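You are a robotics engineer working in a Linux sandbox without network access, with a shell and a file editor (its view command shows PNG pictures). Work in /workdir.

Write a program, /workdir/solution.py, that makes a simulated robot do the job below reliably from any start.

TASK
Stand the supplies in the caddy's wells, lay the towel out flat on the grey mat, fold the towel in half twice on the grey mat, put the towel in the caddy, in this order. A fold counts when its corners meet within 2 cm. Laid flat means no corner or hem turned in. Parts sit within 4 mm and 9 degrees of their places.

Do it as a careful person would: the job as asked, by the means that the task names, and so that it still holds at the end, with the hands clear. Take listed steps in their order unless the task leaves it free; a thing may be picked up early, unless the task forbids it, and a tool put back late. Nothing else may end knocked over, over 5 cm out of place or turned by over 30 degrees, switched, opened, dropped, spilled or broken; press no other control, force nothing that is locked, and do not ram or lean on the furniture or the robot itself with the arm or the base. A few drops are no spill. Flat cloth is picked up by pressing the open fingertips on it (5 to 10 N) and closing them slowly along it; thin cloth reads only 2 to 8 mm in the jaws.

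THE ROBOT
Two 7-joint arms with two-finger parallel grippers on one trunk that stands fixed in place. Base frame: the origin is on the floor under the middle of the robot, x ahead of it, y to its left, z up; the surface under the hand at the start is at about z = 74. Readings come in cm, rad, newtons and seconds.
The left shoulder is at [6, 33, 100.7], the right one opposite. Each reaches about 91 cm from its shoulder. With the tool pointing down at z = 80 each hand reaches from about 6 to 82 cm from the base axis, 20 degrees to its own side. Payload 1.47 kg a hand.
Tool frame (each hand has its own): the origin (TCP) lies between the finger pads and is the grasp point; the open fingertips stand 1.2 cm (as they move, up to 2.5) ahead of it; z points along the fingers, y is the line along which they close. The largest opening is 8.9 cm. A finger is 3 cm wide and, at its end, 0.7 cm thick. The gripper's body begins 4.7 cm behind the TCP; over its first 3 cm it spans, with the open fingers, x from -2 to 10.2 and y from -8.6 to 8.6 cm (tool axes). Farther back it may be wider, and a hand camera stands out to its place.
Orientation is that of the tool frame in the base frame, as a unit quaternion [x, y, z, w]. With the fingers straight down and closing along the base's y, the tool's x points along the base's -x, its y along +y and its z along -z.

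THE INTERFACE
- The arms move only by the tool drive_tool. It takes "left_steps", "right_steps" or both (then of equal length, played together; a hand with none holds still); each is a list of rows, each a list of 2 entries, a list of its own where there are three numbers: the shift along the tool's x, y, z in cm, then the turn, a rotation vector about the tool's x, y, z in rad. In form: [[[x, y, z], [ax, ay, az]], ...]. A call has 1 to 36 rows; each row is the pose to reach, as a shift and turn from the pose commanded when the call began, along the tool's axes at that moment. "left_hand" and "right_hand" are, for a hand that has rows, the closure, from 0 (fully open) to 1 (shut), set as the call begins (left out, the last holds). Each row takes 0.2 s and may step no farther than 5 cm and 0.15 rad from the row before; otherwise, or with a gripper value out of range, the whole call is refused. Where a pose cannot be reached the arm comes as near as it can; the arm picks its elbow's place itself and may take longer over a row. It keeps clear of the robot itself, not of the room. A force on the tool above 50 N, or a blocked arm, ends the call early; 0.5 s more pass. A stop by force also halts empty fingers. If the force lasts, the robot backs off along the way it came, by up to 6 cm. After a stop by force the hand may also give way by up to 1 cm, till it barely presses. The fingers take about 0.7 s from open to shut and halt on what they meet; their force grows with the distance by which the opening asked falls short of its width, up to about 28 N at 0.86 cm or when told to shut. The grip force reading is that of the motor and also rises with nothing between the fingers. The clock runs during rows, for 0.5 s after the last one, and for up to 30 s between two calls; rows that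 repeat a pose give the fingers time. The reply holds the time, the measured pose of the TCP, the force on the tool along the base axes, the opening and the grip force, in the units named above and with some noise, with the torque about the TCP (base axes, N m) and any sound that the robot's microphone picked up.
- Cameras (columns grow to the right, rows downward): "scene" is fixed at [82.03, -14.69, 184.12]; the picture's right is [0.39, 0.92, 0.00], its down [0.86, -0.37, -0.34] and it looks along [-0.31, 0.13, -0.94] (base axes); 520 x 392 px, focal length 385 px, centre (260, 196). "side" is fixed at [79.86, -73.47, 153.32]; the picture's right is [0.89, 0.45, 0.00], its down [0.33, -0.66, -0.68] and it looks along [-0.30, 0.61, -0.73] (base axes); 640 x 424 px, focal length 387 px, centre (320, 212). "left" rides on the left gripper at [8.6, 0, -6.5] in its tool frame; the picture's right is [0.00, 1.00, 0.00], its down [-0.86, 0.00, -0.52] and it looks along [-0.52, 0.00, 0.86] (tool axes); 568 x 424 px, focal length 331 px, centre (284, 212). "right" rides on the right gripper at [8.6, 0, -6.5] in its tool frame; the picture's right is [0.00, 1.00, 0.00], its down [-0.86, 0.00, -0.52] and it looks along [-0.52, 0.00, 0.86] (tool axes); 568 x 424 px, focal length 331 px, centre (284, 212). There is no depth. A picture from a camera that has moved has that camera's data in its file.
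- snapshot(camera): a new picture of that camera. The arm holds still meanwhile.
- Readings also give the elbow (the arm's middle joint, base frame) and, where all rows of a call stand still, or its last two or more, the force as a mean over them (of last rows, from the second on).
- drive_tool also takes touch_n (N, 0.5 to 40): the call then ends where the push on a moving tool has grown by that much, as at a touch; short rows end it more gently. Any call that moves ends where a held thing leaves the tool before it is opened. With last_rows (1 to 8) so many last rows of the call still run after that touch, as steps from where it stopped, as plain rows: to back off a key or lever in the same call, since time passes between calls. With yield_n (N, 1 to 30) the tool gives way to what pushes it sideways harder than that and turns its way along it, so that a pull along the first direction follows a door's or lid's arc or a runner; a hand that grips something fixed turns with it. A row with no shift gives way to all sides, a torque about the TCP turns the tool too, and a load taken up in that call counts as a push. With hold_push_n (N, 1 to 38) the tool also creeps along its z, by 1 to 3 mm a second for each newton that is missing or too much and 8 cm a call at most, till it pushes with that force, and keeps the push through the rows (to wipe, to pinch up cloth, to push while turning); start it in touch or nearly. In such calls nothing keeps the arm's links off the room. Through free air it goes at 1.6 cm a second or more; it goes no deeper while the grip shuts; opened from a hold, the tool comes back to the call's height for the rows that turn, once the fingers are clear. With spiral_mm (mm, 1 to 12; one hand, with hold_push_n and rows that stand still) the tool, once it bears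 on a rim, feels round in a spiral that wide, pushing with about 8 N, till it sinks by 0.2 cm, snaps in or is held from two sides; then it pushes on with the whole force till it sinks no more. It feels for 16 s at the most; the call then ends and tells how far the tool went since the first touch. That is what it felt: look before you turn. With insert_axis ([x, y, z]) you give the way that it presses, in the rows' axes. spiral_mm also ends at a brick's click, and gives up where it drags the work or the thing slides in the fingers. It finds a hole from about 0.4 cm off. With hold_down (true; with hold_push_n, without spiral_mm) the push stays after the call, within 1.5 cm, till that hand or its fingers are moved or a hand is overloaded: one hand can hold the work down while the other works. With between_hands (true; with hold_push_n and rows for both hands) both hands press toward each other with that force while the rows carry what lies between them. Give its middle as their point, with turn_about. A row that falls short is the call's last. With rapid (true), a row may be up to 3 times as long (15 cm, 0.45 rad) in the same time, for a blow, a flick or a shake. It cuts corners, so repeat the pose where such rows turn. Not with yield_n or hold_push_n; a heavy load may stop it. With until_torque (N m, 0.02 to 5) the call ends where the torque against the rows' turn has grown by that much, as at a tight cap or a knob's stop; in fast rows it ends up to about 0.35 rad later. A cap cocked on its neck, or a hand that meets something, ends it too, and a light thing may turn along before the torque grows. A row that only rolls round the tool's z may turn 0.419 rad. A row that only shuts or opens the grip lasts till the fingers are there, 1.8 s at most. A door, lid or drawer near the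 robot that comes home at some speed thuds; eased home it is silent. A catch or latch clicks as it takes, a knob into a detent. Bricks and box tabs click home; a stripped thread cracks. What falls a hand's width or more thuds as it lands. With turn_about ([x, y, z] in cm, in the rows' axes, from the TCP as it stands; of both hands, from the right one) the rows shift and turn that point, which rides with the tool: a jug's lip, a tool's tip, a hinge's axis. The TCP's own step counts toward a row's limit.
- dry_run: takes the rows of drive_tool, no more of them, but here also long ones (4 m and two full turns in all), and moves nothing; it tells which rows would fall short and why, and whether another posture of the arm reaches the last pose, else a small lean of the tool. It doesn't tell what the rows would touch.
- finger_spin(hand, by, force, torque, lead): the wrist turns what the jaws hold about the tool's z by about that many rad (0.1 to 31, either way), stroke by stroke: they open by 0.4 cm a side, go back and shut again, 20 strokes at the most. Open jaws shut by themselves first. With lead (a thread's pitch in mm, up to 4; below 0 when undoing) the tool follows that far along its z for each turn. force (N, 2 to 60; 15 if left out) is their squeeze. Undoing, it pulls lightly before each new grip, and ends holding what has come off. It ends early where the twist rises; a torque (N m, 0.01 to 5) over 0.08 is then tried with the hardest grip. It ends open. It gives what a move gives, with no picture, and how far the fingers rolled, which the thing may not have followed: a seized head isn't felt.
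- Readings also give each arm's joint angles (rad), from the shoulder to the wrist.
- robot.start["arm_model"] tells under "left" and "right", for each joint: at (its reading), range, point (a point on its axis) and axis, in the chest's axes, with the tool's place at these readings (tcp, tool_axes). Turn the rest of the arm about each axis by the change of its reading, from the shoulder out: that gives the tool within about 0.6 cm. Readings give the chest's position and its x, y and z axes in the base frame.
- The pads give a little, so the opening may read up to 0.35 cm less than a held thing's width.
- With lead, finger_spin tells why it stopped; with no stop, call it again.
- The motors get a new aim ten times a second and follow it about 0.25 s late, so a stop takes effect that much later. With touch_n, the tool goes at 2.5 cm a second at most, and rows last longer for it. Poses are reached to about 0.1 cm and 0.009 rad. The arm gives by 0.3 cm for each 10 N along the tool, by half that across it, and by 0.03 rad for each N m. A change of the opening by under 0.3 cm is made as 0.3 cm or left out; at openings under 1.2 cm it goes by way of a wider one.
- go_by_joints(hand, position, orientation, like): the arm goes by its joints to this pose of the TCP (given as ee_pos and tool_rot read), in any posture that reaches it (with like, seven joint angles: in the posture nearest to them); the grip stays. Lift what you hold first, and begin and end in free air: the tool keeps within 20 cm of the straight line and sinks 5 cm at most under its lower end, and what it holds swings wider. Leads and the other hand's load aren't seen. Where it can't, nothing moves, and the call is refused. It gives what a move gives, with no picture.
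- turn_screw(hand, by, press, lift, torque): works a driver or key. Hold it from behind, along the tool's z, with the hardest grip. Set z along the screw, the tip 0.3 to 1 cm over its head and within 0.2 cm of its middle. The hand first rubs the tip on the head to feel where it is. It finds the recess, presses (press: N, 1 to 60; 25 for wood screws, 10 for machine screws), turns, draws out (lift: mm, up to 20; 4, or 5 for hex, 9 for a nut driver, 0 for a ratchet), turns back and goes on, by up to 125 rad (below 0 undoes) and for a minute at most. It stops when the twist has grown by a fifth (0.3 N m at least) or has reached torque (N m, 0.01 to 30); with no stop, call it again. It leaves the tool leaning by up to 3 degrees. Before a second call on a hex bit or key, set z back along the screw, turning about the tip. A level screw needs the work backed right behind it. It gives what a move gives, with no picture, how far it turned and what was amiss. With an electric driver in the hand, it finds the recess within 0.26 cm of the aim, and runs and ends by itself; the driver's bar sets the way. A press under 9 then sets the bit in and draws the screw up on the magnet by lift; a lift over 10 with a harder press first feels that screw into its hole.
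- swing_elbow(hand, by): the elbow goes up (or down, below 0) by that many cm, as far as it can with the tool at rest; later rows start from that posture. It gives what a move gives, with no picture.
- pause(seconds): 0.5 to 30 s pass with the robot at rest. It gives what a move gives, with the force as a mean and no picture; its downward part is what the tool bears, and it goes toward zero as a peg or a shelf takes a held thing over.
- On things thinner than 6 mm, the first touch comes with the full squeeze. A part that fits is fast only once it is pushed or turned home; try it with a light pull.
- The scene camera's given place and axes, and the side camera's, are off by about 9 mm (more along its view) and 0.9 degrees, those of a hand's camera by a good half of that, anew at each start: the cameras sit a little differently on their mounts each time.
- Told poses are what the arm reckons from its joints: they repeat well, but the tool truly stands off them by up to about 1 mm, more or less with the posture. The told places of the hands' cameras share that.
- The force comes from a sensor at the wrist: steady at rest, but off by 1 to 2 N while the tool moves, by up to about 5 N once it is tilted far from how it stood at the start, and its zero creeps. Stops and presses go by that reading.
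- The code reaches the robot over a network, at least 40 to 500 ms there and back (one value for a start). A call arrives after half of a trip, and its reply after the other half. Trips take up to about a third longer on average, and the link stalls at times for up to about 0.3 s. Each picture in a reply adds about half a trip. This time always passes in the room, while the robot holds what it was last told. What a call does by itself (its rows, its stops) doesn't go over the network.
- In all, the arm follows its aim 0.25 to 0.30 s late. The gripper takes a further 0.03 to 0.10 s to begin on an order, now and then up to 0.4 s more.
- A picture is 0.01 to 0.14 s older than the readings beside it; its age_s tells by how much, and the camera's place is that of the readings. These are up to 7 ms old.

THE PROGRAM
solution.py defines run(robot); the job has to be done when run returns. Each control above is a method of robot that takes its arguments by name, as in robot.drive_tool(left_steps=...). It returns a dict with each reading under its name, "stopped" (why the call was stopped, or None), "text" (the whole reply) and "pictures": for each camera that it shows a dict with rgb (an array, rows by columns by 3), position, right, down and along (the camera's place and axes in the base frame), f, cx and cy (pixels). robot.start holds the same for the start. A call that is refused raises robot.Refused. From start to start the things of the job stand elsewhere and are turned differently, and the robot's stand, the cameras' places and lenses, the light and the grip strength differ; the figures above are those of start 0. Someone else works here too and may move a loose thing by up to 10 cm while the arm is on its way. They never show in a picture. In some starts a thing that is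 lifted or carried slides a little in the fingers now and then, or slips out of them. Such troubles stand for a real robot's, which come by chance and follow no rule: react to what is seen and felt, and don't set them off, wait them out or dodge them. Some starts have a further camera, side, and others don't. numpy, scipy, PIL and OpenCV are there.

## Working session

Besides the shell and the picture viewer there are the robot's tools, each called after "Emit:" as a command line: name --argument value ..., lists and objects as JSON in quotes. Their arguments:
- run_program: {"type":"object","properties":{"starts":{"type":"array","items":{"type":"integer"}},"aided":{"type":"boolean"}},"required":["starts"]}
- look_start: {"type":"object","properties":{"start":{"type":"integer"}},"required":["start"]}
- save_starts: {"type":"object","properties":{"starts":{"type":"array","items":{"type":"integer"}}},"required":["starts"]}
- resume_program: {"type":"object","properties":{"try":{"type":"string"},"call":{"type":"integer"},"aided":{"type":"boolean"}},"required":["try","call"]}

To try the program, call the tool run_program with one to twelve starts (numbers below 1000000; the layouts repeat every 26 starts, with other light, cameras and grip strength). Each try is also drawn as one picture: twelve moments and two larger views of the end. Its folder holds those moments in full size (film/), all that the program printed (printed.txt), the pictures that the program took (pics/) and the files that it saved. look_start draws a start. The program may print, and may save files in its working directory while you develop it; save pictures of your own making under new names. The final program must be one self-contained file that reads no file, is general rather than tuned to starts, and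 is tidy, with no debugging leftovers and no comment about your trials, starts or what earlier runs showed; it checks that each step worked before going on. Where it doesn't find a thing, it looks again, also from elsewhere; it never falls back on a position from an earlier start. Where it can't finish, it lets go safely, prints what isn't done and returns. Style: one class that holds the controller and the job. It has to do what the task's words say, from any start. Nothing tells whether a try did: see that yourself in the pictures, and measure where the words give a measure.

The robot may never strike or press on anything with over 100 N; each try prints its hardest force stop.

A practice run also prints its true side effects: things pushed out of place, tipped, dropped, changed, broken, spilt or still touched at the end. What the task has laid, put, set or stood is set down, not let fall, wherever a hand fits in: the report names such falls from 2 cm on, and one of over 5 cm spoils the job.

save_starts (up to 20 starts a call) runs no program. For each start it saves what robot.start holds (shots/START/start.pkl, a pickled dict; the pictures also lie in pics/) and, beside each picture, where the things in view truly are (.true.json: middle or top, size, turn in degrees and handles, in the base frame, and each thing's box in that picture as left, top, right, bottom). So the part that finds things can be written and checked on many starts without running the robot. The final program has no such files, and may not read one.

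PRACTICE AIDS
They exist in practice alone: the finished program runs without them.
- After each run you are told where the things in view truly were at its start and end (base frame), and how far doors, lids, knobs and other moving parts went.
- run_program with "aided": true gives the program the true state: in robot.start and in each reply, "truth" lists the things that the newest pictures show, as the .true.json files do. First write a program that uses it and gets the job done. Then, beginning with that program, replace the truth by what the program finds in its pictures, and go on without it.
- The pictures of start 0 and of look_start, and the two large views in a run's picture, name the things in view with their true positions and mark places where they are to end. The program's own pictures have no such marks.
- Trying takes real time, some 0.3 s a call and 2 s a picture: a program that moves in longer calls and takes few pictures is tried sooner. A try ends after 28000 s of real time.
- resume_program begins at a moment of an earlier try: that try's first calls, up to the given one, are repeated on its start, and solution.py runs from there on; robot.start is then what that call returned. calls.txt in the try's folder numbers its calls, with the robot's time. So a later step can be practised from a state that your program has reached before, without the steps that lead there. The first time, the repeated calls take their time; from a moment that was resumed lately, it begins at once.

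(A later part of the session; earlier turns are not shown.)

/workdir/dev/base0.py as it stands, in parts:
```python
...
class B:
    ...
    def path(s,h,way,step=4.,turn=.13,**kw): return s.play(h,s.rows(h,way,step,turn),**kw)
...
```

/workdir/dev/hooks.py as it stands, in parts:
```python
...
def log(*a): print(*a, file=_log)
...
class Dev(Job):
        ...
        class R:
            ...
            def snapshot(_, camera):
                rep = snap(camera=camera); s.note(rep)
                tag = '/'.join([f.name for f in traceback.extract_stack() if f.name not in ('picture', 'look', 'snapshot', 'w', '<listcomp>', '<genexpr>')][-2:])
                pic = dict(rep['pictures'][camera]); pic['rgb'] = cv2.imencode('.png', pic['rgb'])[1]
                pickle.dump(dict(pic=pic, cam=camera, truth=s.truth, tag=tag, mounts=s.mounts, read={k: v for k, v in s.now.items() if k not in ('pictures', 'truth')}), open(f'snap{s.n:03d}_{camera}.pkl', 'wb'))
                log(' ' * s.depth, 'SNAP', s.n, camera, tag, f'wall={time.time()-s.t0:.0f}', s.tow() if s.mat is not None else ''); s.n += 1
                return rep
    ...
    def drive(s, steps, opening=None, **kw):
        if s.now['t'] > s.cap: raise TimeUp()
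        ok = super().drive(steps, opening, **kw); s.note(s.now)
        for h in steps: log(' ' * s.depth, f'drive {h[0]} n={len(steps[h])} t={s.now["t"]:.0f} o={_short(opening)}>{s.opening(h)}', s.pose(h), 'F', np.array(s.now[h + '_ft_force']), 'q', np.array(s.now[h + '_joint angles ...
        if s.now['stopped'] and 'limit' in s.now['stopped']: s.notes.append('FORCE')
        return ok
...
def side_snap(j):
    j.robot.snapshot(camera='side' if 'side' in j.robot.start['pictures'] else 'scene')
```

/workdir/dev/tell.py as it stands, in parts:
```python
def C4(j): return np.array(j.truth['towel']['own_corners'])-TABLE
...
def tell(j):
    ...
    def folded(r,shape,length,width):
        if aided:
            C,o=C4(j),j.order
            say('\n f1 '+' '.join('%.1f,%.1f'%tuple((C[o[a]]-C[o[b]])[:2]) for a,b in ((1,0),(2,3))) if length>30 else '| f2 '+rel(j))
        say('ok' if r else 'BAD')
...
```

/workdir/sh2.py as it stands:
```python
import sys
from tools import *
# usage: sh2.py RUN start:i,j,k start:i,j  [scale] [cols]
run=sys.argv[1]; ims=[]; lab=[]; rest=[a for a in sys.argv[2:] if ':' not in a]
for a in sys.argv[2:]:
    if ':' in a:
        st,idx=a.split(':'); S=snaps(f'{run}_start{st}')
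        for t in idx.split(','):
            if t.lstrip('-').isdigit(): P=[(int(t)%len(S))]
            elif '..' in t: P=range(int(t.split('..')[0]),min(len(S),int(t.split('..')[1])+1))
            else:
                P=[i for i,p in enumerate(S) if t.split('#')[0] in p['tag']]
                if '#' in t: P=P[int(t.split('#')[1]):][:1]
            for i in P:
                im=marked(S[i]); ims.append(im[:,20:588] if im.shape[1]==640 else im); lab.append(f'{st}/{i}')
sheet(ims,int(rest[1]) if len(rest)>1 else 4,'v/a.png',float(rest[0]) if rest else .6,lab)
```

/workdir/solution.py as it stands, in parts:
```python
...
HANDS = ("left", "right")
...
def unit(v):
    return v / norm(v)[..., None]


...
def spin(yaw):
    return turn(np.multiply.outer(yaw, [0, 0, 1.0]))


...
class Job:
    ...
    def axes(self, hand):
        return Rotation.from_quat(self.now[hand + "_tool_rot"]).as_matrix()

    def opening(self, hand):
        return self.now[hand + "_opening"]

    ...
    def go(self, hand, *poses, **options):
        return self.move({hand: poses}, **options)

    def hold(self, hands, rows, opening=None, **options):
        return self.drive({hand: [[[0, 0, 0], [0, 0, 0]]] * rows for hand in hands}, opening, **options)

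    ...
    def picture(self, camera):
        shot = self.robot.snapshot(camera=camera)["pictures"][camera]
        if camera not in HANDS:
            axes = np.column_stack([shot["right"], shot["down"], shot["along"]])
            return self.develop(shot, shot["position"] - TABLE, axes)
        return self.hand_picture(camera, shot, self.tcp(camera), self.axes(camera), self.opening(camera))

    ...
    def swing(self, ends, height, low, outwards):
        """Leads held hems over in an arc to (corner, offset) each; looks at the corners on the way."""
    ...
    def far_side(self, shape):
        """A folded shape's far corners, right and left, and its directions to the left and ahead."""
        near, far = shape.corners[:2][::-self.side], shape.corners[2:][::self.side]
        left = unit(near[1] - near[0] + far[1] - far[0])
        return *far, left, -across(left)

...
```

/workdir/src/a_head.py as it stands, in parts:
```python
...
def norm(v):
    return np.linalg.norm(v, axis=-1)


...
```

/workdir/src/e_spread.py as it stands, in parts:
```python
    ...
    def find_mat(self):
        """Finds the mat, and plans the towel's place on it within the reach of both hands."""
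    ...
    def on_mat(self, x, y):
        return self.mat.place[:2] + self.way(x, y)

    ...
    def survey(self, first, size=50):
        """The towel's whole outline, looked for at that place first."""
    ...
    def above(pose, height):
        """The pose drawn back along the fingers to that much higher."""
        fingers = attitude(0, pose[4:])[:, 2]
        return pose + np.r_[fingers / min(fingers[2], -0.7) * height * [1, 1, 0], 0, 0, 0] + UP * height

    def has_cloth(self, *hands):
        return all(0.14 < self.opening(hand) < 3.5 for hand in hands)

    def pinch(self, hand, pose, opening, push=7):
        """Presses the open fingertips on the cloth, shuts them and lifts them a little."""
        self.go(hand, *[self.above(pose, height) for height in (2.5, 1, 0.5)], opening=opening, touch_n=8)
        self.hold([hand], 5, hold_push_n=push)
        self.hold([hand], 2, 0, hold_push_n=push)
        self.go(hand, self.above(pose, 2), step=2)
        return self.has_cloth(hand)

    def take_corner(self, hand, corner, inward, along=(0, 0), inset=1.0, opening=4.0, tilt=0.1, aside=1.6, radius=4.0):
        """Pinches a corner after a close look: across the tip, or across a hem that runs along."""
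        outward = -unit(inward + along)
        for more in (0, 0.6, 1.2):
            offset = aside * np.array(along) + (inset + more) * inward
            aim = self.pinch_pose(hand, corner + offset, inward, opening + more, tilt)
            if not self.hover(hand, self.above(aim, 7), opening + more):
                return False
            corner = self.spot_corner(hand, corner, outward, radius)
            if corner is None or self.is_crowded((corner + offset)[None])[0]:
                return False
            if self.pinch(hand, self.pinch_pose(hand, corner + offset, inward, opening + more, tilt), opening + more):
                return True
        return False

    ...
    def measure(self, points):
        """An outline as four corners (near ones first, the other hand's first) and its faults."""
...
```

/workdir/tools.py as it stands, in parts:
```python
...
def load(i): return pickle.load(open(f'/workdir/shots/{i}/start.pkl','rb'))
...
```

```bash
cd /workdir && sed -n 639,735p runs/020_start14/log.txt | cut -c1-230; python3 sh2.py 020 14:64..71 .6 4
```

```text
  <lay_long True
   drive r n=18 t=524 o=8.90>8.88 [ 50.97 -33.2   46.28   3.14   0.4   -0.  ] F [-0.4  0.1  0.1] q [-0.  -0.4  0.   1.8  0.   1.3 -0. ] 
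   SNAP 65 right find_diagonal/survey wall=830 [  9.4 -19.6   0.9   9.7   2.1   0.5 -15.2  22.4   0.3  -1.2  11.3   0.4] 0.46
   drive r n=6 t=527 o=8.90>8.88 [ 48.27 -30.23  53.18   3.14   0.4    0.05] F [-0.2  0.  -0.2] q [-0.  -0.3  0.   1.6  0.1  1.5  0. ] 
   SNAP 66 right find_diagonal/survey wall=833 [  9.4 -19.6   0.9   9.7   2.1   0.5 -15.2  22.4   0.3  -1.2  11.3   0.4] 0.46
  >take_corner right [ 63.67 -48.52] [-0.23  0.97]
   >hover right [ 63.6  -48.23   7.57   3.38  -0.02   0.1 ] 4.00
     drive r n=15 t=531 o=4.00>4.0 [ 63.59 -48.3    7.57   3.38  -0.02   0.1 ] F [-0.4  0.1  0. ] q [-0.2  0.6 -0.1  1.6  0.2  1.  -0.6] 
   <hover True
   >spot_corner right [ 63.67 -48.52] [ 0.23 -0.97] 7
     SNAP 67 right take_corner/spot_corner wall=838 [  9.4 -19.6   0.9   9.7   2.1   0.5 -15.2  22.4   0.3  -1.2  11.3   0.4] 0.46
   <spot_corner [ 62.77 -48.92]
   >pinch right [ 62.54 -47.95   0.57   3.38  -0.02   0.1 ] 4.00
     drive r n=4 t=535 o=4.00>4.0 [ 62.56 -48.01   1.12   3.37  -0.02   0.09] F [0.  0.1 0.3] q [-0.2  0.7 -0.1  1.7  0.2  0.9 -0.7] touch_n 
     drive r n=5 t=537 o=None>4.04 [ 62.54 -48.02   0.23   3.38  -0.02   0.1 ] F [-1.4  0.1  6.5] q [-0.2  0.7 -0.1  1.7  0.2  0.9 -0.7] hold_push_n 
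     drive r n=2 t=539 o=0>0.29 [ 62.73 -47.69   0.44   3.38  -0.02   0.1 ] F [-0.9  3.4  8.3] q [-0.2  0.7 -0.1  1.7  0.2  0.9 -0.7] hold_push_n 
     drive r n=2 t=540 o=None>0.23 [ 62.31 -48.36   2.15   3.37  -0.03   0.09] F [-0.2  0.2 -0.2] q [-0.2  0.6 -0.1  1.7  0.2  0.9 -0.7] 
   <pinch True
  <take_corner True
  >take_corner left [38.46 -7.  ] [ 0.01 -1.  ]
   >hover left [38.46 -7.3   7.57  3.15  0.   -0.1 ] 4.00
    >go_by_joints left [38.46 -7.3  23.57  3.15  0.   -0.1 ]
    <go_by_joints True
     drive l n=7 t=545 o=4.00>3.96 [38.56 -7.29  7.58  3.15  0.   -0.1 ] F [ 0.   0.  -0.2] q [0.7 0.3 0.2 2.1 0.  0.7 0.9] 
   <hover True
   >spot_corner left [38.46 -7.  ] [-0.01  1.  ] 7
     SNAP 68 left take_corner/spot_corner wall=879 [  8.6 -19.    2.5   9.6   2.1   0.6 -15.7  21.7   0.3  -1.2  11.3   0.4] 0.47
   <spot_corner [37.94 -7.61]
   >pinch left [37.95 -8.61  0.57  3.15  0.   -0.1 ] 4.00
     drive l n=4 t=549 o=4.00>3.96 [37.96 -8.53  2.51  3.15  0.   -0.1 ] F [-0.1 -0.2  0.3] q [ 0.7  0.4  0.2  2.1 -0.   0.6  0.9] touch_n stopped in row 4 (left hand): the force on the tool changed by as much as was asked; the co
     drive l n=5 t=551 o=None>4.0 [37.96 -8.54  2.5   3.15  0.   -0.1 ] F [-0.4  0.7  5.2] q [ 0.7  0.4  0.2  2.1 -0.   0.6  0.9] hold_push_n 
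     drive l n=2 t=553 o=0>0.0 [37.99 -8.49  1.66  3.15  0.   -0.1 ] F [ 0.2  0.  -0.1] q [ 0.7  0.4  0.2  2.1 -0.   0.5  0.9] hold_push_n 
     drive l n=1 t=554 o=None>0.0 [37.88 -8.38  2.62  3.15 -0.   -0.1 ] F [ 0.1  0.  -0.1] q [0.7 0.4 0.2 2.1 0.  0.6 0.9] 
   <pinch False
   >hover left [37.95 -8.5   7.6   3.15  0.   -0.1 ] 4.60
     drive l n=6 t=556 o=4.60>4.56 [37.99 -8.55  7.63  3.15  0.   -0.1 ] F [0.1 0.  0. ] q [0.7 0.3 0.2 2.1 0.  0.7 0.9] 
   <hover True
   >spot_corner left [37.94 -7.61] [-0.01  1.  ] 7
     SNAP 69 left take_corner/spot_corner wall=912 [  8.5 -19.    2.5   9.6   2.1   0.6 -15.7  21.7   0.3  -1.2  11.3   0.4] 0.47
   <spot_corner [37.97 -7.59]
   >pinch left [37.98 -9.19  0.6   3.15  0.   -0.1 ] 4.60
     drive l n=4 t=560 o=4.60>4.6 [37.95 -9.01  2.44  3.15  0.   -0.09] F [-0.3  0.5  1.2] q [ 0.7  0.4  0.2  2.1 -0.   0.6  0.9] touch_n stopped in row 3 (left hand): the force on the tool changed by as much as was asked; the com
     drive l n=5 t=561 o=None>4.64 [37.98 -9.07  2.45  3.15  0.   -0.1 ] F [-2.   2.3  6.4] q [ 0.7  0.4  0.2  2.1 -0.   0.6  0.9] hold_push_n 
     drive l n=2 t=563 o=0>0.0 [37.98 -9.16  1.79  3.15 -0.   -0.1 ] F [-0.4 -0.6  0.2] q [ 0.7  0.4  0.2  2.1 -0.   0.6  0.9] hold_push_n 
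     drive l n=1 t=564 o=None>0.0 [38.01 -8.94  2.57  3.15  0.01 -0.1 ] F [ 0.1  0.  -0.4] q [ 0.7  0.4  0.2  2.1 -0.   0.6  0.9] 
   <pinch False
   >hover left [37.98 -9.09  7.63  3.15  0.   -0.1 ] 5.20
     drive l n=6 t=566 o=5.20>5.2 [37.97 -9.1   7.62  3.15  0.   -0.1 ] F [-0.1 -0.2  0.1] q [0.7 0.3 0.2 2.1 0.  0.7 0.9] 
   <hover True
   >spot_corner left [37.97 -7.59] [-0.01  1.  ] 7
     SNAP 70 left take_corner/spot_corner wall=943 [  8.5 -19.    2.5   9.6   2.1   0.6 -15.8  21.4   0.3  -1.2  11.3   0.4] 0.47
   <spot_corner [37.91 -7.81]
   >pinch left [ 37.93 -10.01   0.63   3.15   0.    -0.1 ] 5.20
     drive l n=4 t=570 o=5.20>5.24 [37.95 -9.86  1.16  3.15  0.   -0.1 ] F [0.2 2.1 1.1] q [ 0.7  0.5  0.2  2.1 -0.   0.6  0.9] touch_n 
     drive l n=5 t=572 o=None>5.24 [37.94 -9.99  0.5   3.15  0.   -0.1 ] F [0.3 1.  2.4] q [ 0.7  0.5  0.2  2.1 -0.   0.5  0.9] hold_push_n 
     drive l n=2 t=578 o=0>0.6 [ 37.92 -10.04   0.54   3.16  -0.    -0.1 ] F [ 0.5 -1.3  2.5] q [ 0.7  0.5  0.2  2.1 -0.   0.5  0.9] hold_push_n 
     drive l n=2 t=579 o=None>0.6 [37.86 -9.71  2.39  3.15  0.   -0.09] F [-0.9  0.3 -2.9] q [ 0.7  0.4  0.2  2.1 -0.   0.6  0.9] 
   <pinch True
  <take_corner True
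 <find_diagonal True
 >find_long_hem
   drive l n=12 t=583 o=None>0.29 [51.92 -1.55 30.12  3.14  0.    0.  ] F [ 0.3  0.  -0.5] q [ 0.6  0.4  0.1  1.3 -0.   1.5  0.7] 
   drive r n=12 t=583 o=None>0.23 [ 82.78 -32.47  29.89   3.37   0.49  -0.  ] F [-0.2  0.3  0. ] q [ 0.1  0.7 -0.1  1.   0.1  1.  -0.3] 
  >stretch <function Job.find_long_hem.<locals>.pai 52
    drive l n=2 t=585 o=None>0.29 [51.82 -1.47 30.01  3.15 -0.   -0.01] F [-0.1  0.1 -0.3] q [ 0.6  0.3  0.1  1.3 -0.   1.5  0.7] 
    drive r n=2 t=585 o=None>0.23 [ 82.73 -32.3   30.24   3.37   0.5    0.01] F [-0.6 -0.1 -0.2] q [ 0.1  0.7 -0.1  1.   0.1  1.  -0.3] 
    drive l n=2 t=586 o=None>0.29 [51.93 -1.41 29.98  3.15  0.    0.  ] F [ 0.2 -0.3 -0.2] q [ 0.6  0.3  0.1  1.3 -0.   1.5  0.7] 
    drive r n=2 t=586 o=None>0.23 [ 83.47 -33.22  29.86   3.37   0.52  -0.  ] F [-0.6  0.1 -0.4] q [ 0.1  0.7 -0.1  1.   0.1  0.9 -0.3] 
    drive l n=2 t=588 o=None>0.29 [51.85 -1.48 29.97  3.15  0.    0.  ] F [ 0.1 -0.2 -0.4] q [ 0.6  0.3  0.1  1.3 -0.   1.5  0.7] 
    drive r n=2 t=588 o=None>0.23 [ 84.41 -34.07  30.02   3.37   0.56  -0.  ] F [-0.3  0.3 -0.5] q [ 0.1  0.7 -0.1  1.   0.1  0.9 -0.3] 
    drive l n=2 t=589 o=None>0.29 [51.93 -1.43 30.06  3.15 -0.   -0.01] F [0.4 0.1 0.3] q [ 0.6  0.4  0.1  1.3 -0.   1.5  0.7] 
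    drive r n=2 t=589 o=None>0.23 [ 85.25 -34.97  29.99   3.37   0.59  -0.02] F [-1.   0.2 -0.1] q [ 0.   0.7 -0.1  1.   0.1  0.8 -0.3] 
    drive l n=2 t=590 o=None>0.29 [51.79 -1.46 29.96  3.15 -0.01  0.  ] F [ 0.2 -0.4 -0.4] q [ 0.6  0.4  0.1  1.3 -0.   1.5  0.7] 
    drive r n=2 t=590 o=None>0.23 [ 86.09 -35.69  30.04   3.37   0.63  -0.03] F [-0.7  0.2 -0.1] q [ 0.   0.7 -0.1  1.   0.1  0.8 -0.3] 
    drive l n=2 t=592 o=None>0.29 [51.86 -1.43 30.01  3.15  0.    0.  ] F [ 0.3 -0.9 -0.3] q [ 0.6  0.3  0.1  1.3 -0.   1.5  0.7] 
    drive r n=2 t=592 o=None>0.23 [ 86.94 -36.69  29.89   3.37   0.67  -0.03] F [-0.7  0.5 -0.2] q [ 0.   0.7 -0.1  1.1  0.1  0.7 -0.3] 
    drive l n=2 t=593 o=None>0.29 [51.86 -1.44 30.02  3.15  0.01  0.  ] F [ 0.8 -1.2 -0.2] q [ 0.6  0.3  0.1  1.3 -0.   1.5  0.7] 
    drive r n=2 t=593 o=None>0.23 [ 87.78 -37.36  29.98   3.37   0.71  -0.03] F [-1.1  0.5 -0.8] q [ 0.   0.7 -0.1  1.1  0.1  0.6 -0.3] 
  <stretch 0
 <find_long_hem False
<spread None
>drop_towel
  drive l n=14 t=596 o=None>0.29 [ 42.16 -17.48   4.54   3.15   0.01  -0.01] F [ 5.  -2.   2.7] q [ 0.8  0.7  0.1  1.6 -0.1  0.9  1. ] 
  drive l n=2 t=598 o=3.00>2.96 [ 42.13 -17.47   4.42   3.15   0.01  -0.01] F [ 0.   0.2 -0.2] q [ 0.8  0.7  0.1  1.6 -0.1  0.9  1. ] 
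  drive l n=5 t=600 o=None>2.96 [ 41.9  -17.36  14.12   3.14  -0.    -0.  ] F [0.  0.  0.1] q [ 0.8  0.6  0.2  1.4 -0.1  1.1  1. ] 
  drive r n=22 t=606 o=None>0.23 [ 41.9  -41.29   4.12   3.37  -0.    -0.  ] F [0.1 0.1 0.2] q [-0.  -0.  -0.2  2.6 -0.   0.6 -0.4] 
  drive r n=2 t=607 o=3.00>2.96 [ 41.87 -41.27   4.11   3.37  -0.    -0.  ] F [0.1 0.3 0.1] q [-0.  -0.  -0.2  2.6 -0.   0.6 -0.4] 
  drive r n=5 t=609 o=None>2.96 [ 41.84 -41.23  14.11   3.37  -0.    -0.  ] F [-0.2  0.3 -0.3] q [-0.  -0.3 -0.2  2.5 -0.1  0.9 -0.4] 
<drop_towel None
>spread [ 51.97 -29.28]
  drive l n=4 t=611 o=None>2.96 [ 41.9  -17.33  29.91   3.14  -0.    -0.  ] F [ 0.3 -0.4 -0.7] q [ 0.9  0.6  0.2  1.  -0.1  1.6  1. ] 
 >go_by_joints left [25.   57.   36.    4.04  0.    0.  ]
 <go_by_joints True
  drive r n=13 t=617 o=8.90>8.88 [ 48.77 -30.59  38.26   3.14   0.4    0.03] F [-0.4 -0.1 -0.1] q [-0.  -0.5  0.   2.1  0.   1.1  0. ] 
  SNAP 71 right spread/survey wall=1074 [-10.1 -16.4   2.7  -4.8 -23.2   1.6  16.6  -8.7   0.3   3.4 -25.8   0.3] 0.49
 >find_diagonal array(605, 2)
  >take_heap array(605, 2)
```

View /workdir/v/a.png

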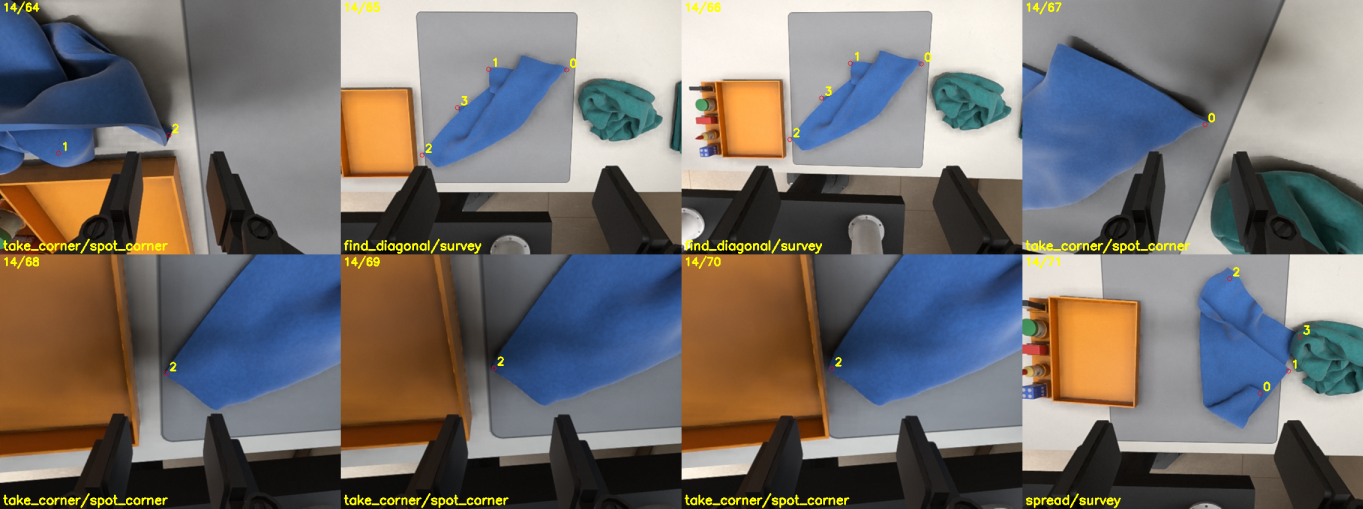

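```bash
cd /workdir && nproc && python3 sh2.py 020 10:49,55,61,67 4:54 3:82 6:find_long_hem#0 12:smooth#0 14:80,84,88,92 .6 4; head -3 runs/020_start23/calls.txt; grep -n "fold_again" runs/020_start23/log.txt | cut -c1-100; wc -l runs/020_start23/calls.txt; ls runs/020_start23 | grep -v snap
```

```text
2
1 3.3 s go_by_joints
2 4.2 s drive_tool
3 4.3 s snapshot
720:>fold_again {corners=[[ 52.11  -8.91]
748:<fold_again True
1305:>fold_again {corners=[[ 49.31  -7.55]
1333:<fold_again True
489 runs/020_start23/calls.txt
calls.txt
film
film.png
log.txt
pics
printed.txt
solution.py
```

View /workdir/v/a.png

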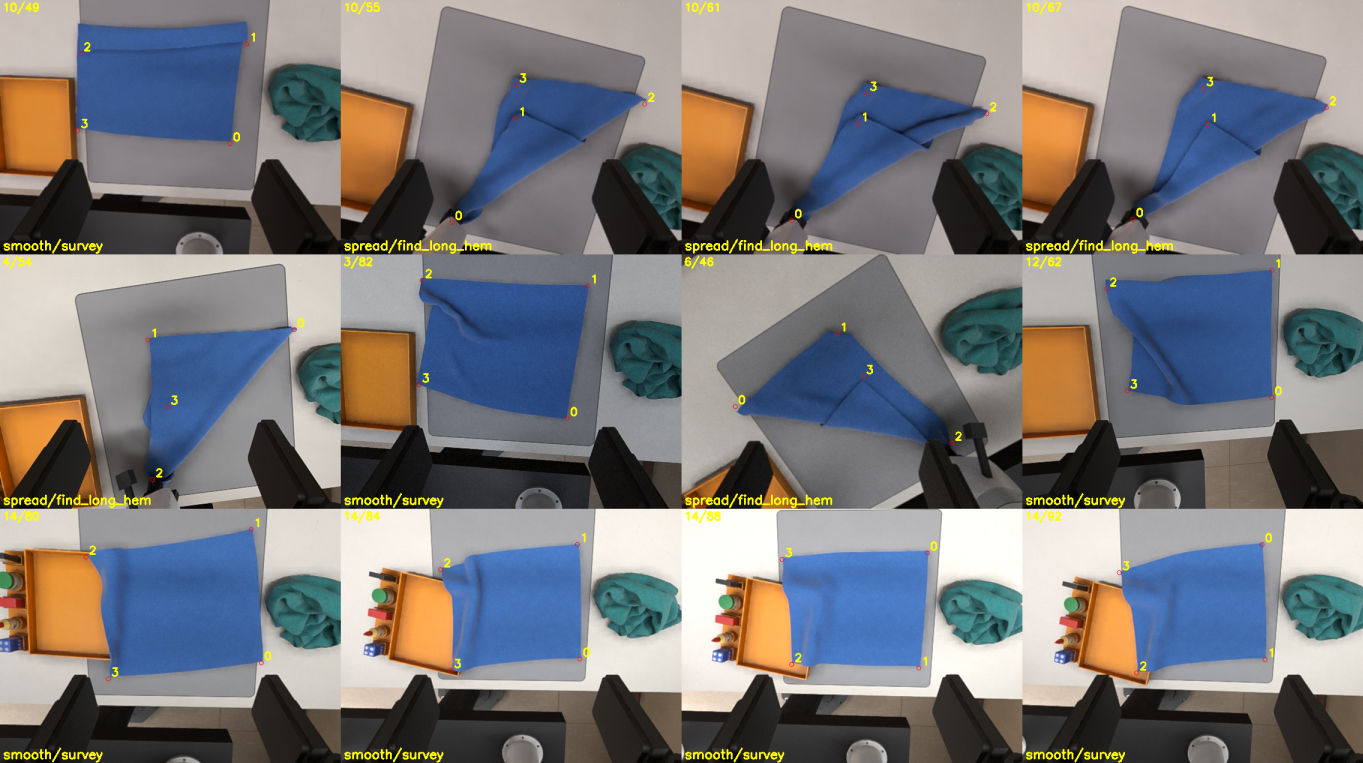

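```bash
cd /workdir && f(){ sed -n "$2p" runs/020_start$1/log.txt | sed 's/  */ /g; s/drive //; s/wall=[0-9]*//' | cut -c1-170; echo; }; f 6 400,444 | grep -v "n=2 t" ; f 6 440,444; f 3 1226,1241;  f 12 668,692; f 10 526,536
```

```text
 <take_corner True
 <find_diagonal True
 >find_long_hem
 r n=12 t=306 o=None>0.63 [ 46.64 -22.39 30.02 2.59 0. -0.01] F [ 0.4 0.9 -0.4] q [-0.1 -0.2 0.3 2. 0.1 1.4 0.8] 
 l n=12 t=306 o=None>0.27 [77.69 8.95 29.88 2.61 0.42 -0.14] F [ 0.2 -0.5 -0.7] q [ 0.3 0.7 0.1 1. -0. 1. -0.2] 
 >stretch <function Job.find_long_hem.<locals>.pai 52
 <stretch 48.91
 r n=15 t=315 o=None>0.63 [29.43 -5.65 1.52 2.59 0. 0. ] F [0.5 1.2 0.4] q [ 0.2 0. 0.7 2.6 -0. 0.5 1.4] 
 l n=15 t=315 o=None>0.24 [63.01 28.4 1.57 2.61 0. 0. ] F [-0.2 -1.4 -0.1] q [ 0. 0.6 0. 1.8 -0. 0.8 -0.4] 
 l n=5 t=318 o=None>2.97 [63.05 28.41 11.52 2.61 0. -0. ] F [ 0.3 -0.2 -0.7] q [ 0. 0.4 0. 1.7 -0. 1. -0.4] 
 l n=14 t=321 o=8.90>8.88 [54.78 3.36 32.27 2.6 0.34 -0.21] F [ 0.1 -0.3 -0.3] q [ 0.3 -0. 0.3 1.9 0. 0.9 -0. ] 
 SNAP 46 left spread/find_long_hem  [ 13.4 23.5 1.7 15.2 -3.7 0.3 -19.7 -13.4 0.4 4.5 -3.7 0.8] 0.52
 >hem_line pic [29.46 -5.69] [65.82 1.91]
 <hem_line 1.6121716
 >hem_line pic [61.24 29.17] [41.42 -7.82]
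 <hem_line 1.5040033
 >take_corner left [65.82 1.91] [-1. 0.05]
 >hover left [65.52 1.92 7.57 1.52 -0.1 0. ] 4.00
 l n=13 t=324 o=4.00>3.99 [65.58 2.05 7.6 1.53 -0.1 0.01] F [ 0.2 -0.2 -0.1] q [ 0.3 1. 0.3 0.9 -0.2 1.3 -1.1] 
 <hover True
 >spot_corner left [65.82 1.91] [ 1. -0.05] 7
 SNAP 47 left take_corner/spot_corner  [ 13.4 23.5 1.7 15.2 -3.7 0.3 -19.7 -13.4 0.4 4.5 -3.7 0.8] 0.52
 <spot_corner [65.97 2.58]
 >pinch left [64.97 2.63 0.57 1.52 -0.1 0. ] 4.00
 l n=4 t=328 o=4.00>3.99 [65.05 2.63 1.14 1.53 -0.1 0.01] F [ 0.3 -0.2 -0.2] q [ 0.3 1. 0.3 1.1 -0.2 1.2 -1. ] touch_n 
 l n=5 t=330 o=None>4.05 [65.11 2.61 0.14 1.53 -0.09 0.01] F [-1.3 1.3 6.4] q [ 0.3 1. 0.3 1.1 -0.2 1.2 -1. ] hold_push_n 
 <pinch True
 <take_corner True
 >lay False True
 r n=25 t=336 o=None>0.0 [29.5 -5.64 7.59 2.59 0. 0.01] F [ 0.1 0.6 -0.3] q [ 0.2 -0.2 0.7 2.6 0.2 0.7 1.3] stopped in row 16 (right hand): the held thing left the tool; 
 l n=25 t=336 o=None>0.39 [38.34 13.46 35.58 1.52 0.01 0. ] F [ 0.5 -0.2 -1.2] q [ 0.1 -0.4 0.3 1.9 0.1 1.5 -1.2] stopped in row 16 (right hand): the held thing left the 
 <lay False

 <take_corner True
 >lay False True
 r n=25 t=336 o=None>0.0 [29.5 -5.64 7.59 2.59 0. 0.01] F [ 0.1 0.6 -0.3] q [ 0.2 -0.2 0.7 2.6 0.2 0.7 1.3] stopped in row 16 (right hand): the held thing left the tool; 
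 l n=25 t=336 o=None>0.39 [38.34 13.46 35.58 1.52 0.01 0. ] F [ 0.5 -0.2 -1.2] q [ 0.1 -0.4 0.3 1.9 0.1 1.5 -1.2] stopped in row 16 (right hand): the held thing left the 
 <lay False

 r n=14 t=978 o=4.00>3.96 [ 66.69 -19.15 7.53 2.11 -0.09 -0.05] F [-0.6 1. 0.2] q [ 2.8 -0.9 -2.2 1.3 -0.7 1.3 1.6] 
 <hover True
 >spot_corner right [ 66.96 -18.93] [0.86 0.51] 7
 SNAP 107 right take_corner/spot_corner  [-20.3 10.3 1.6 9.1 10. 0.8 15.4 -25.1 1.2 18.6 5.3 0.3] 0.55
 <spot_corner [ 66.94 -18.67]
 >pinch right [ 66.08 -19.18 0.57 2.11 -0.09 -0.05] 4.00
 r n=3 t=981 o=4.00>3.96 [ 66.1 -19.12 1. 2.11 -0.08 -0.05] F [-0.5 0.8 0.1] q [ 2.8 -1. -2.3 1.4 -0.8 1.2 1.7] touch_n 
 r n=5 t=983 o=None>4.05 [ 66.25 -19.05 0.13 2.11 -0.08 -0.05] F [-1.8 0.9 7.7] q [ 2.8 -1. -2.3 1.4 -0.8 1.2 1.7] hold_push_n 
 r n=2 t=985 o=0>0.36 [ 66.08 -19.14 0.28 2.11 -0.08 -0.05] F [-4. -0.1 7. ] q [ 2.8 -1. -2.3 1.4 -0.8 1.2 1.7] hold_push_n 
 r n=2 t=986 o=None>0.36 [ 66.14 -19.12 2.04 2.1 -0.09 -0.05] F [-3.1 1.1 -0.4] q [ 2.8 -1. -2.3 1.4 -0.8 1.2 1.7] 
 <pinch True
 <take_corner True
 >lay False True
 l n=25 t=987 o=None>0.0 [ 29.14 -12.94 1.46 0.66 -0. 0. ] F [ 0.7 -0.5 0.4] q [ 1.1 0.4 0. 2.1 -0. 0.7 -1.4] stopped in row 4 (left hand): the held thing left the tool; 
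 r n=25 t=987 o=None>0.36 [ 62.37 -21. 11.19 2.11 0. -0. ] F [-0.6 0.6 0.1] q [ 2.5 -0.7 -2.1 1.7 -0.7 1.2 1.7] stopped in row 4 (left hand): the held thing left the tool
 <lay False

 r n=2 t=565 o=None>0.41 [ 33.87 -63.19 2.03 1.48 0.09 -0. ] F [ 0.2 -0.2 -0.4] q [-0.9 0.1 0.1 2.5 0.1 0.4 0.7] 
 <pinch True
 <take_corner True
 >lay True
 l n=12 t=569 o=None>0.37 [ 47.39 -25.53 35.97 1.58 0.24 -0.34] F [-0.6 1.1 -0.4] q [ 1. 0.5 -0.1 1. 0.1 1.2 -0.6] 
 r n=12 t=569 o=None>0.41 [ 47.51 -56.8 36.04 1.57 0. -0. ] F [ 0. -0.2 0. ] q [-0.7 0. 0.2 1.6 -0. 1.6 1.1] 
 >stretch <function Job.lay.<locals>.pair at 0x7fc 42
 l n=2 t=570 o=None>0.37 [ 47.35 -25.63 35.95 1.58 0.24 -0.34] F [-0.6 1.2 -0.5] q [ 1. 0.6 -0.1 1. 0.1 1.2 -0.6] 
 r n=2 t=570 o=None>0.41 [ 47.52 -56.98 36.01 1.58 -0. 0. ] F [-0.3 -0.1 -0.6] q [-0.7 0. 0.2 1.6 -0. 1.6 1. ] 
 l n=2 t=571 o=None>0.37 [ 47.36 -25.61 36.03 1.57 0.24 -0.35] F [-0.6 1.1 -0.6] q [ 1. 0.5 -0.1 1. 0.1 1.2 -0.6] 
 r n=2 t=571 o=None>0.41 [ 47.46 -58.07 35.99 1.58 0.01 -0. ] F [ 0. 0. -0.4] q [-0.7 0. 0.2 1.5 -0. 1.6 1. ] 
 l n=2 t=572 o=None>0.37 [ 47.28 -25.7 36.04 1.57 0.24 -0.35] F [-0.8 1.2 -0.6] q [ 1. 0.5 -0.1 1. 0.1 1.2 -0.6] 
 r n=2 t=572 o=None>0.41 [ 47.54 -59.27 36.02 1.58 -0. 0. ] F [-0.4 -0.2 -0.3] q [-0.7 0.1 0.2 1.5 -0. 1.6 1. ] 
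 l n=2 t=573 o=None>0.37 [ 47.4 -25.66 35.93 1.58 0.24 -0.34] F [-0.6 1. -0.3] q [ 1. 0.6 -0.1 1. 0.1 1.2 -0.6] 
 r n=2 t=573 o=None>0.41 [ 47.54 -60.5 36. 1.58 -0. 0. ] F [-0.1 -0.1 -0.5] q [-0.7 0.1 0.2 1.5 -0. 1.6 1. ] 
 l n=2 t=574 o=None>0.37 [ 47.32 -25.63 36.03 1.57 0.24 -0.35] F [-0.6 0.3 -0.5] q [ 1.1 0.5 -0.2 1. 0.1 1.2 -0.7] 
 r n=2 t=574 o=None>0.41 [ 47.49 -61.71 36.01 1.58 -0. 0. ] F [-0.1 1. -0.6] q [-0.7 0.1 0.1 1.4 -0. 1.6 1. ] 
 l n=2 t=575 o=None>0.37 [ 47.26 -25.8 36.06 1.58 0.24 -0.34] F [-0.4 -2.9 0. ] q [ 1.1 0.6 -0.2 1. 0.1 1.2 -0.7] 
 r n=2 t=575 o=None>0.41 [ 47.63 -62.83 35.94 1.58 0. -0. ] F [-0.4 4.1 -0.4] q [-0.7 0.1 0.1 1.4 -0. 1.6 1. ] 
 <stretch 37.27
 l n=11 t=578 o=None>0.33 [ 66.3 -25.43 34.03 1.57 0.64 -0.62] F [-1.1 -1.1 -0.3] q [ 0.9 0.7 -0.1 1.1 0.2 0.5 -0.9] 
 r n=11 t=578 o=None>0.37 [ 66.53 -62.19 33.97 1.57 0.2 -0.1 ] F [-0.3 2.5 -0.3] q [-0.6 0.6 0.2 0.9 -0.1 1.4 1.2] 
 l n=19 t=583 o=None>0.0 [ 30.61 -25.71 1. 1.58 0. 0.01] F [-0.1 0.2 -0.1] q [ 1.3 0.8 -0.1 1.4 0.1 0.9 -0.5] stopped in row 19 (left hand): the held thing left the tool;
 r n=19 t=583 o=None>0.41 [ 30.49 -62.36 1.23 1.57 0. -0. ] F [ 0.5 0.1 -0.1] q [-0.9 0.1 0. 2.6 -0. 0.5 0.7] stopped in row 19 (left hand): the held thing left the tool;
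 <lay False

 SNAP 51 right take_corner/spot_corner  [-11.6 -15.3 0.6 11.8 -17.5 1. 9.8 21.9 0.9 -9.5 24.1 0.3] 0.83
 <spot_corner [ 37.14 -39.47]
 >pinch right [ 37.82 -38.73 0.57 2.4 0.07 0.07] 4.00
 r n=4 t=450 o=4.00>3.99 [ 37.8 -38.82 1.07 2.4 0.07 0.07] F [-0.2 0.8 -0.4] q [ 0.1 -0.1 -0.3 2.8 0.2 0.4 0.4] touch_n 
 r n=5 t=451 o=None>4.13 [ 37.84 -38.75 0.11 2.4 0.06 0.07] F [-5.8 1.7 13.6] q [ 0.1 -0. -0.3 2.8 0.2 0.3 0.3] hold_push_n 
 r n=2 t=452 o=0>0.28 [ 38.08 -38.81 0.34 2.4 0.07 0.08] F [0. 1.8 2.6] q [ 0.1 -0. -0.3 2.8 0.2 0.3 0.3] hold_push_n stopped in row 1 (right hand): the force on the tool
 r n=2 t=454 o=None>0.28 [ 37.56 -38.86 2.43 2.4 0.06 0.07] F [-0.3 0.8 -0.2] q [ 0.1 -0.1 -0.3 2.8 0.1 0.4 0.4] 
 <pinch True
 <take_corner True
 <take_heap True
 >lay_long [ 31.88 -11.28] [ 0.71 -0.71]
```

```bash
cd /workdir && python3 sh2.py 020 4:find_diagonal 12:find_diagonal 9:find_diagonal#0 17:find_diagonal .42 6
```

```text
(no output)
```

View /workdir/v/a.png

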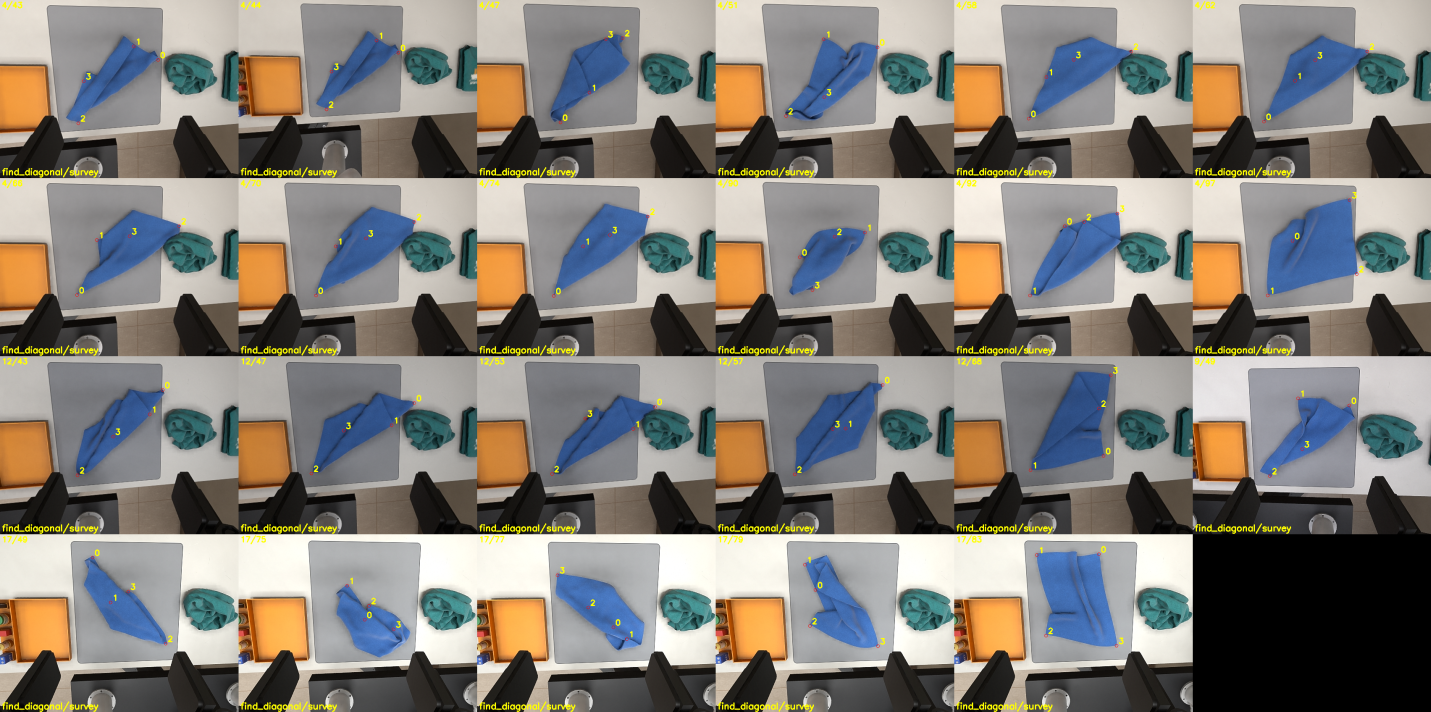

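```bash
cd /workdir && python3 - <<'E'
import sys,re,glob; sys.path.insert(0,'.')
from tools import *
s=load(0); print([ (j['range']) for j in s['arm_model']['right']['joints']] if 'joints' in s['arm_model']['right'] else s['arm_model']['right'].keys())
rows=[]
for f in glob.glob('runs/0[12]*_start*/log.txt'):
    for l in open(f):
        if 'hold_push_n' in l and 'insert' not in l:
            b=re.findall(r'\[([^\]]*)\]',l)
            if len(b)>=3:
                try: p,F,q=[np.array(x.split(),float) for x in b[:3]]
                except: continue
                if len(q)==7: rows.append((q[3],np.linalg.norm(F),'stopped' in l,p[0],p[1],q[5],f))
import collections
for lo in (0,2.2,2.5,2.7,2.8,2.9):
    hi={0:2.2,2.2:2.5,2.5:2.7,2.7:2.8,2.8:2.9,2.9:4}[lo]
    r=[x for x in rows if lo<=x[0]<hi]
    if r: print(lo,len(r),np.percentile([x[1] for x in r],[5,50,95,100]).round(1),sum(x[2] for x in r))
for x in rows:
    if x[2] or x[1]>15: print(x)
E
sed -n 531p runs/020_start10/log.txt | cut -c100-; grep -n "drive" runs/020_start23/log.txt | awk -F: '$1>705 && $1<725' | cut -c1-80; grep -E " 5[01][0-9]\.[0-9] s" runs/020_start23/calls.txt | tr '\n' ';'
```

```text
dict_keys(['at', 'range', 'point', 'axis', 'slides', 'tcp', 'tool_axes'])
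0 852 [ 3.3  7.2  9.6 13.3] 1
2.2 175 [ 4.7  7.8 11.6 14.5] 0
2.5 70 [ 0.3  8.6 11.4 13.5] 2
2.7 29 [ 5.1  7.8 12.3 15.5] 0
2.8 65 [ 5.9  8.8 13.7 19.2] 1
2.9 126 [ 5.   8.5 13.4 18.8] 0
(np.float64(2.7), np.float64(15.457684173251828), False, np.float64(31.1), np.float64(-10.29), np.float64(0.4), 'runs/018_start7/log.txt')
(np.float64(2.9), np.float64(17.472836060582726), False, np.float64(28.92), np.float64(-14.57), np.float64(0.3), 'runs/018_start7/log.txt')
(np.float64(2.8), np.float64(3.1622776601683795), True, np.float64(38.08), np.float64(-38.81), np.float64(0.3), 'runs/020_start10/log.txt')
(np.float64(1.4), np.float64(2.658947160061666), True, np.float64(64.59), np.float64(-56.24), np.float64(1.0), 'runs/018_start4/log.txt')
(np.float64(2.9), np.float64(15.06286825275983), False, np.float64(36.84), np.float64(31.77), np.float64(0.2), 'runs/018_start24/log.txt')
(np.float64(2.8), np.float64(19.236683705878203), False, np.float64(37.67), np.float64(-45.35), np.float64(0.3), 'runs/020_start25/log.txt')
(np.float64(2.9), np.float64(18.80132974020721), False, np.float64(34.77), np.float64(-45.34), np.float64(0.3), 'runs/020_start25/log.txt')
(np.float64(2.5), np.float64(0.28284271247461906), True, np.float64(28.28), np.float64(-69.23), np.float64(0.6), 'runs/018_start20/log.txt')
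(np.float64(2.5), np.float64(0.37416573867739417), True, np.float64(28.27), np.float64(-69.22), np.float64(0.6), 'runs/018_start20/log.txt')
1 -0.  -0.3  2.8  0.2  0.3  0.3] hold_push_n stopped in row 1 (right hand): the force on the tool passed its limit at 50 N (the readings are from after the
243 503.0 s drive_tool;244 503.1 s snapshot;245 503.3 s snapshot;246 505.2 s drive_tool;247 506.4 s drive_tool;248 508.2 s drive_tool;249 509.7 s drive_tool;250 512.4 s go_by_joints;251 517.4 s drive_tool;252 517.5 s snapshot;
```

```bash
cd /workdir && cp -r src /tmp/src_020 && python3 - <<'E'
import re
p='src/e_spread.py'; s=open(p).read()
s=s.replace('''    def pinch(self, hand, pose, opening, push=7):
        """Presses the open fingertips on the cloth, shuts them and lifts them a little."""
        self.go(hand, *[self.above(pose, height) for height in (2.5, 1, 0.5)], opening=opening, touch_n=8)
        self.hold([hand], 5, hold_push_n=push)
        self.hold([hand], 2, 0, hold_push_n=push)
        self.go(hand, self.above(pose, 2), step=2)
        return self.has_cloth(hand)
''','''    def pinch(self, hand, pose, opening, sweep=None):
        """Presses the open fingertips on the cloth, shuts them and lifts them a little.

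        With a sweep, the hand moves that way as it shuts, so that one finger stands still.
        """
        self.go(hand, *[self.above(pose, height) for height in (2.5, 1, 0.5)], opening=opening, touch_n=8)
        self.hold([hand], 5, hold_push_n=7)
        if sweep is None:
            self.hold([hand], 2, 0, hold_push_n=7)
        else:
            for share in (0.7, 0.4, 0):
                shift = self.axes(hand).T @ np.r_[sweep * opening / 6, 0]
                self.drive({hand: [[shift.tolist(), [0, 0, 0]]] * 3}, opening * share, hold_push_n=7)
            pose = pose + np.r_[sweep * opening / 2, 0, 0, 0, 0]
        self.go(hand, self.above(pose, 2), step=2)
        return self.has_cloth(hand)
''')
s=s.replace("tilt=0.1, aside=1.6, radius=4.0):","tilt=0.1, aside=1.6, radius=4.0, sweep=0):")
s=s.replace("inward, opening + more, tilt), opening + more):","inward, opening + more, tilt), opening + more, sweep * inward if sweep else None):")
open(p,'w').write(s)
E
cat > dev/mkres.py <<'E'
import sys,re,pickle,glob,os; sys.path.insert(0,'/workdir')
import numpy as np
run,body=sys.argv[1],sys.argv[2]
p=pickle.load(open(sorted(glob.glob(f'runs/{run}/snap*.pkl'))[-1],'rb'))
mounts={h:[np.array(x).tolist() for x in v] for h,v in p['mounts'].items()}
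src=''.join(open(f).read() for f in sorted(glob.glob('src/*.py')))+open('dev/hooks.py').read()+open('dev/tell.py').read()+f'''
def restore(robot):
    j=Dev(robot); j.mounts={{h:tuple(map(np.array,v)) for h,v in {mounts!r}.items()}}
    j.robot.snapshot(camera='scene'); T=j.truth
    j.caddy=Record(place=np.r_[np.array(T['caddy']['top'][:2])+[0,3.4],0],turn=spin(np.radians(T['caddy']['yaw']-90)))
    j.search=lambda *a: Record(place=np.r_[T['grey mat']['top'][:2],0],turn=np.eye(3)); j.find_mat(); j.parked={{h for h in HANDS if j.pose(h)[0]<27 and j.pose(h)[2]>33}}
    tell(j); return j
'''+open(f'dev/{body}.py').read()
open('solution.py','w').write(src); compile(src,'s','exec')
E
cat > dev/res_f2.py <<'E'
def run(robot):
    import os
    print('fs',os.path.exists('/workdir/src'),os.getcwd(),time.time())
    j=restore(robot); strip=j.measure(j.survey(j.on_mat(5,0),46))
    C=C4(j); far=np.argsort(-C[:,1]); L,R=far[:2],far[2:]
    L=L[np.argsort(C[L,2])]; R=R[np.argsort(-C[R,2])]; j.order=[*L,*R]; print(C[j.order].round(1).tolist())
    first,last,left,ahead=j.far_side(strip)
    ok=j.take_corner(j.main,first,left,-ahead,inset=1.0,opening=3.6,tilt=0.15,aside=6,sweep=1)
    j.picture(j.main); side_snap(j); print(ok,j.opening(j.main),C4(j)[j.order].round(1).tolist())
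    j.swing({j.main:(last,-5.7*ahead-2.2*left)},10,2.5,[unit(ahead+left)])
    stack=j.folded(strip,20.3,16)
    print(time.time()-j.t0)
E
python3 dev/mkres.py 020_start23 res_f2
```

```text
(no output)
```

Emit:
resume_program --try "020_start23" --call 251 --aided true

```text
start 23: the program ran to its end; ended at 544 s after 20 calls; force stops 0; side effects: none; picture: runs/021_start23/film.png
truly, at the start (base frame, cm): receiver battery middle [59.0, 27.3, 76.8], turned 50.0 degrees; shaft oiler middle [32.4, 28.6, 78.1], turned -119.0 degrees; spares case middle [64.8, 36.2, 76.3], turned 104.0 degrees; grease pot middle [71.7, 21.0, 76.3], turned -38.0 degrees; cell tester middle [49.4, 31.0, 77.2], turned 136.0 degrees; towel middle [70.1, 3.5, 76.3], its own corners [[71.5, 11.1, 74.3], [63.5, 4.0, 74.3], [64.6, -9.9, 74.6], [76.4, 11.8, 76.8]], 23% lying open; grey mat top [54.0, -29.2, 74.0], turned 90.0 degrees; caddy top [44.5, 5.4, 74.4], turned 90.0 degrees; pond caddy middle [44.5, 8.8, 75.5], turned -90.0 degrees; spinner nut middle [38.5, 66.0, 75.2], turned -90.0 degrees; knurled nut middle [38.5, 60.0, 74.9], turned -90.0 degrees; chipped propeller middle [38.5, 53.0, 75.3], turned -90.0 degrees; propeller nozzle middle [41.5, 79.0, 75.8], turned -90.0 degrees; knurled nut middle [38.5, 46.0, 74.9], turned -90.0 degrees
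truly, at the end (base frame, cm): receiver battery middle [34.7, 19.3, 77.2], turned 90.0 degrees; shaft oiler middle [39.8, 19.3, 78.5], turned -149.0 degrees; spares case middle [44.7, 19.3, 76.7], turned 90.0 degrees; grease pot middle [49.7, 19.3, 76.7], turned -38.0 degrees; cell tester middle [54.6, 19.2, 77.6], turned 91.0 degrees; towel middle [59.9, -18.3, 75.2], its own corners [[67.4, -8.2, 75.5], [67.0, -9.0, 76.3], [68.0, -9.9, 74.3], [67.3, -8.9, 74.9]], 28% lying open; grey mat top [54.0, -29.2, 74.0], turned 90.0 degrees; caddy top [44.6, 5.4, 74.4], turned 90.0 degrees; chipped propeller middle [38.5, 53.0, 75.3], turned -90.0 degrees; knurled nut middle [38.5, 60.0, 74.9], turned -90.0 degrees; teal t-shirt middle [52.6, -63.2, 76.6], its own corners (two of the hem, then the upper outer ends) [[47.5, -73.5, 74.2], [45.8, -56.2, 74.7], [51.5, -59.1, 74.1], [52.2, -67.8, 74.1]], the middle of its top edge [53.9, -56.3, 75.1], 22% lying open; spinner nut middle [38.5, 66.0, 75.2], turned -90.0 degrees; knurled nut middle [38.5, 46.0, 74.9], turned -90.0 degrees
fs True /workdir/runs/021_start23 1798160773.0427325
[[68.0, -10.2, 0.3], [67.1, -9.2, 1.6], [66.8, -48.4, 0.9], [66.2, -49.5, 0.3]]
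True 0.67 [[68.0, -10.2, 0.3], [67.1, -9.2, 1.6], [66.2, -47.6, 3.6], [65.4, -48.2, 3.7]]
| f2 -0.7,1.0 -0.6,1.7 -1.0,0.9 z2.3 R1.8 ok 81.22123789787292
```

```bash
ls /workdir/runs | tail -3
```

```text
020_start6
020_start9
021_start23
```

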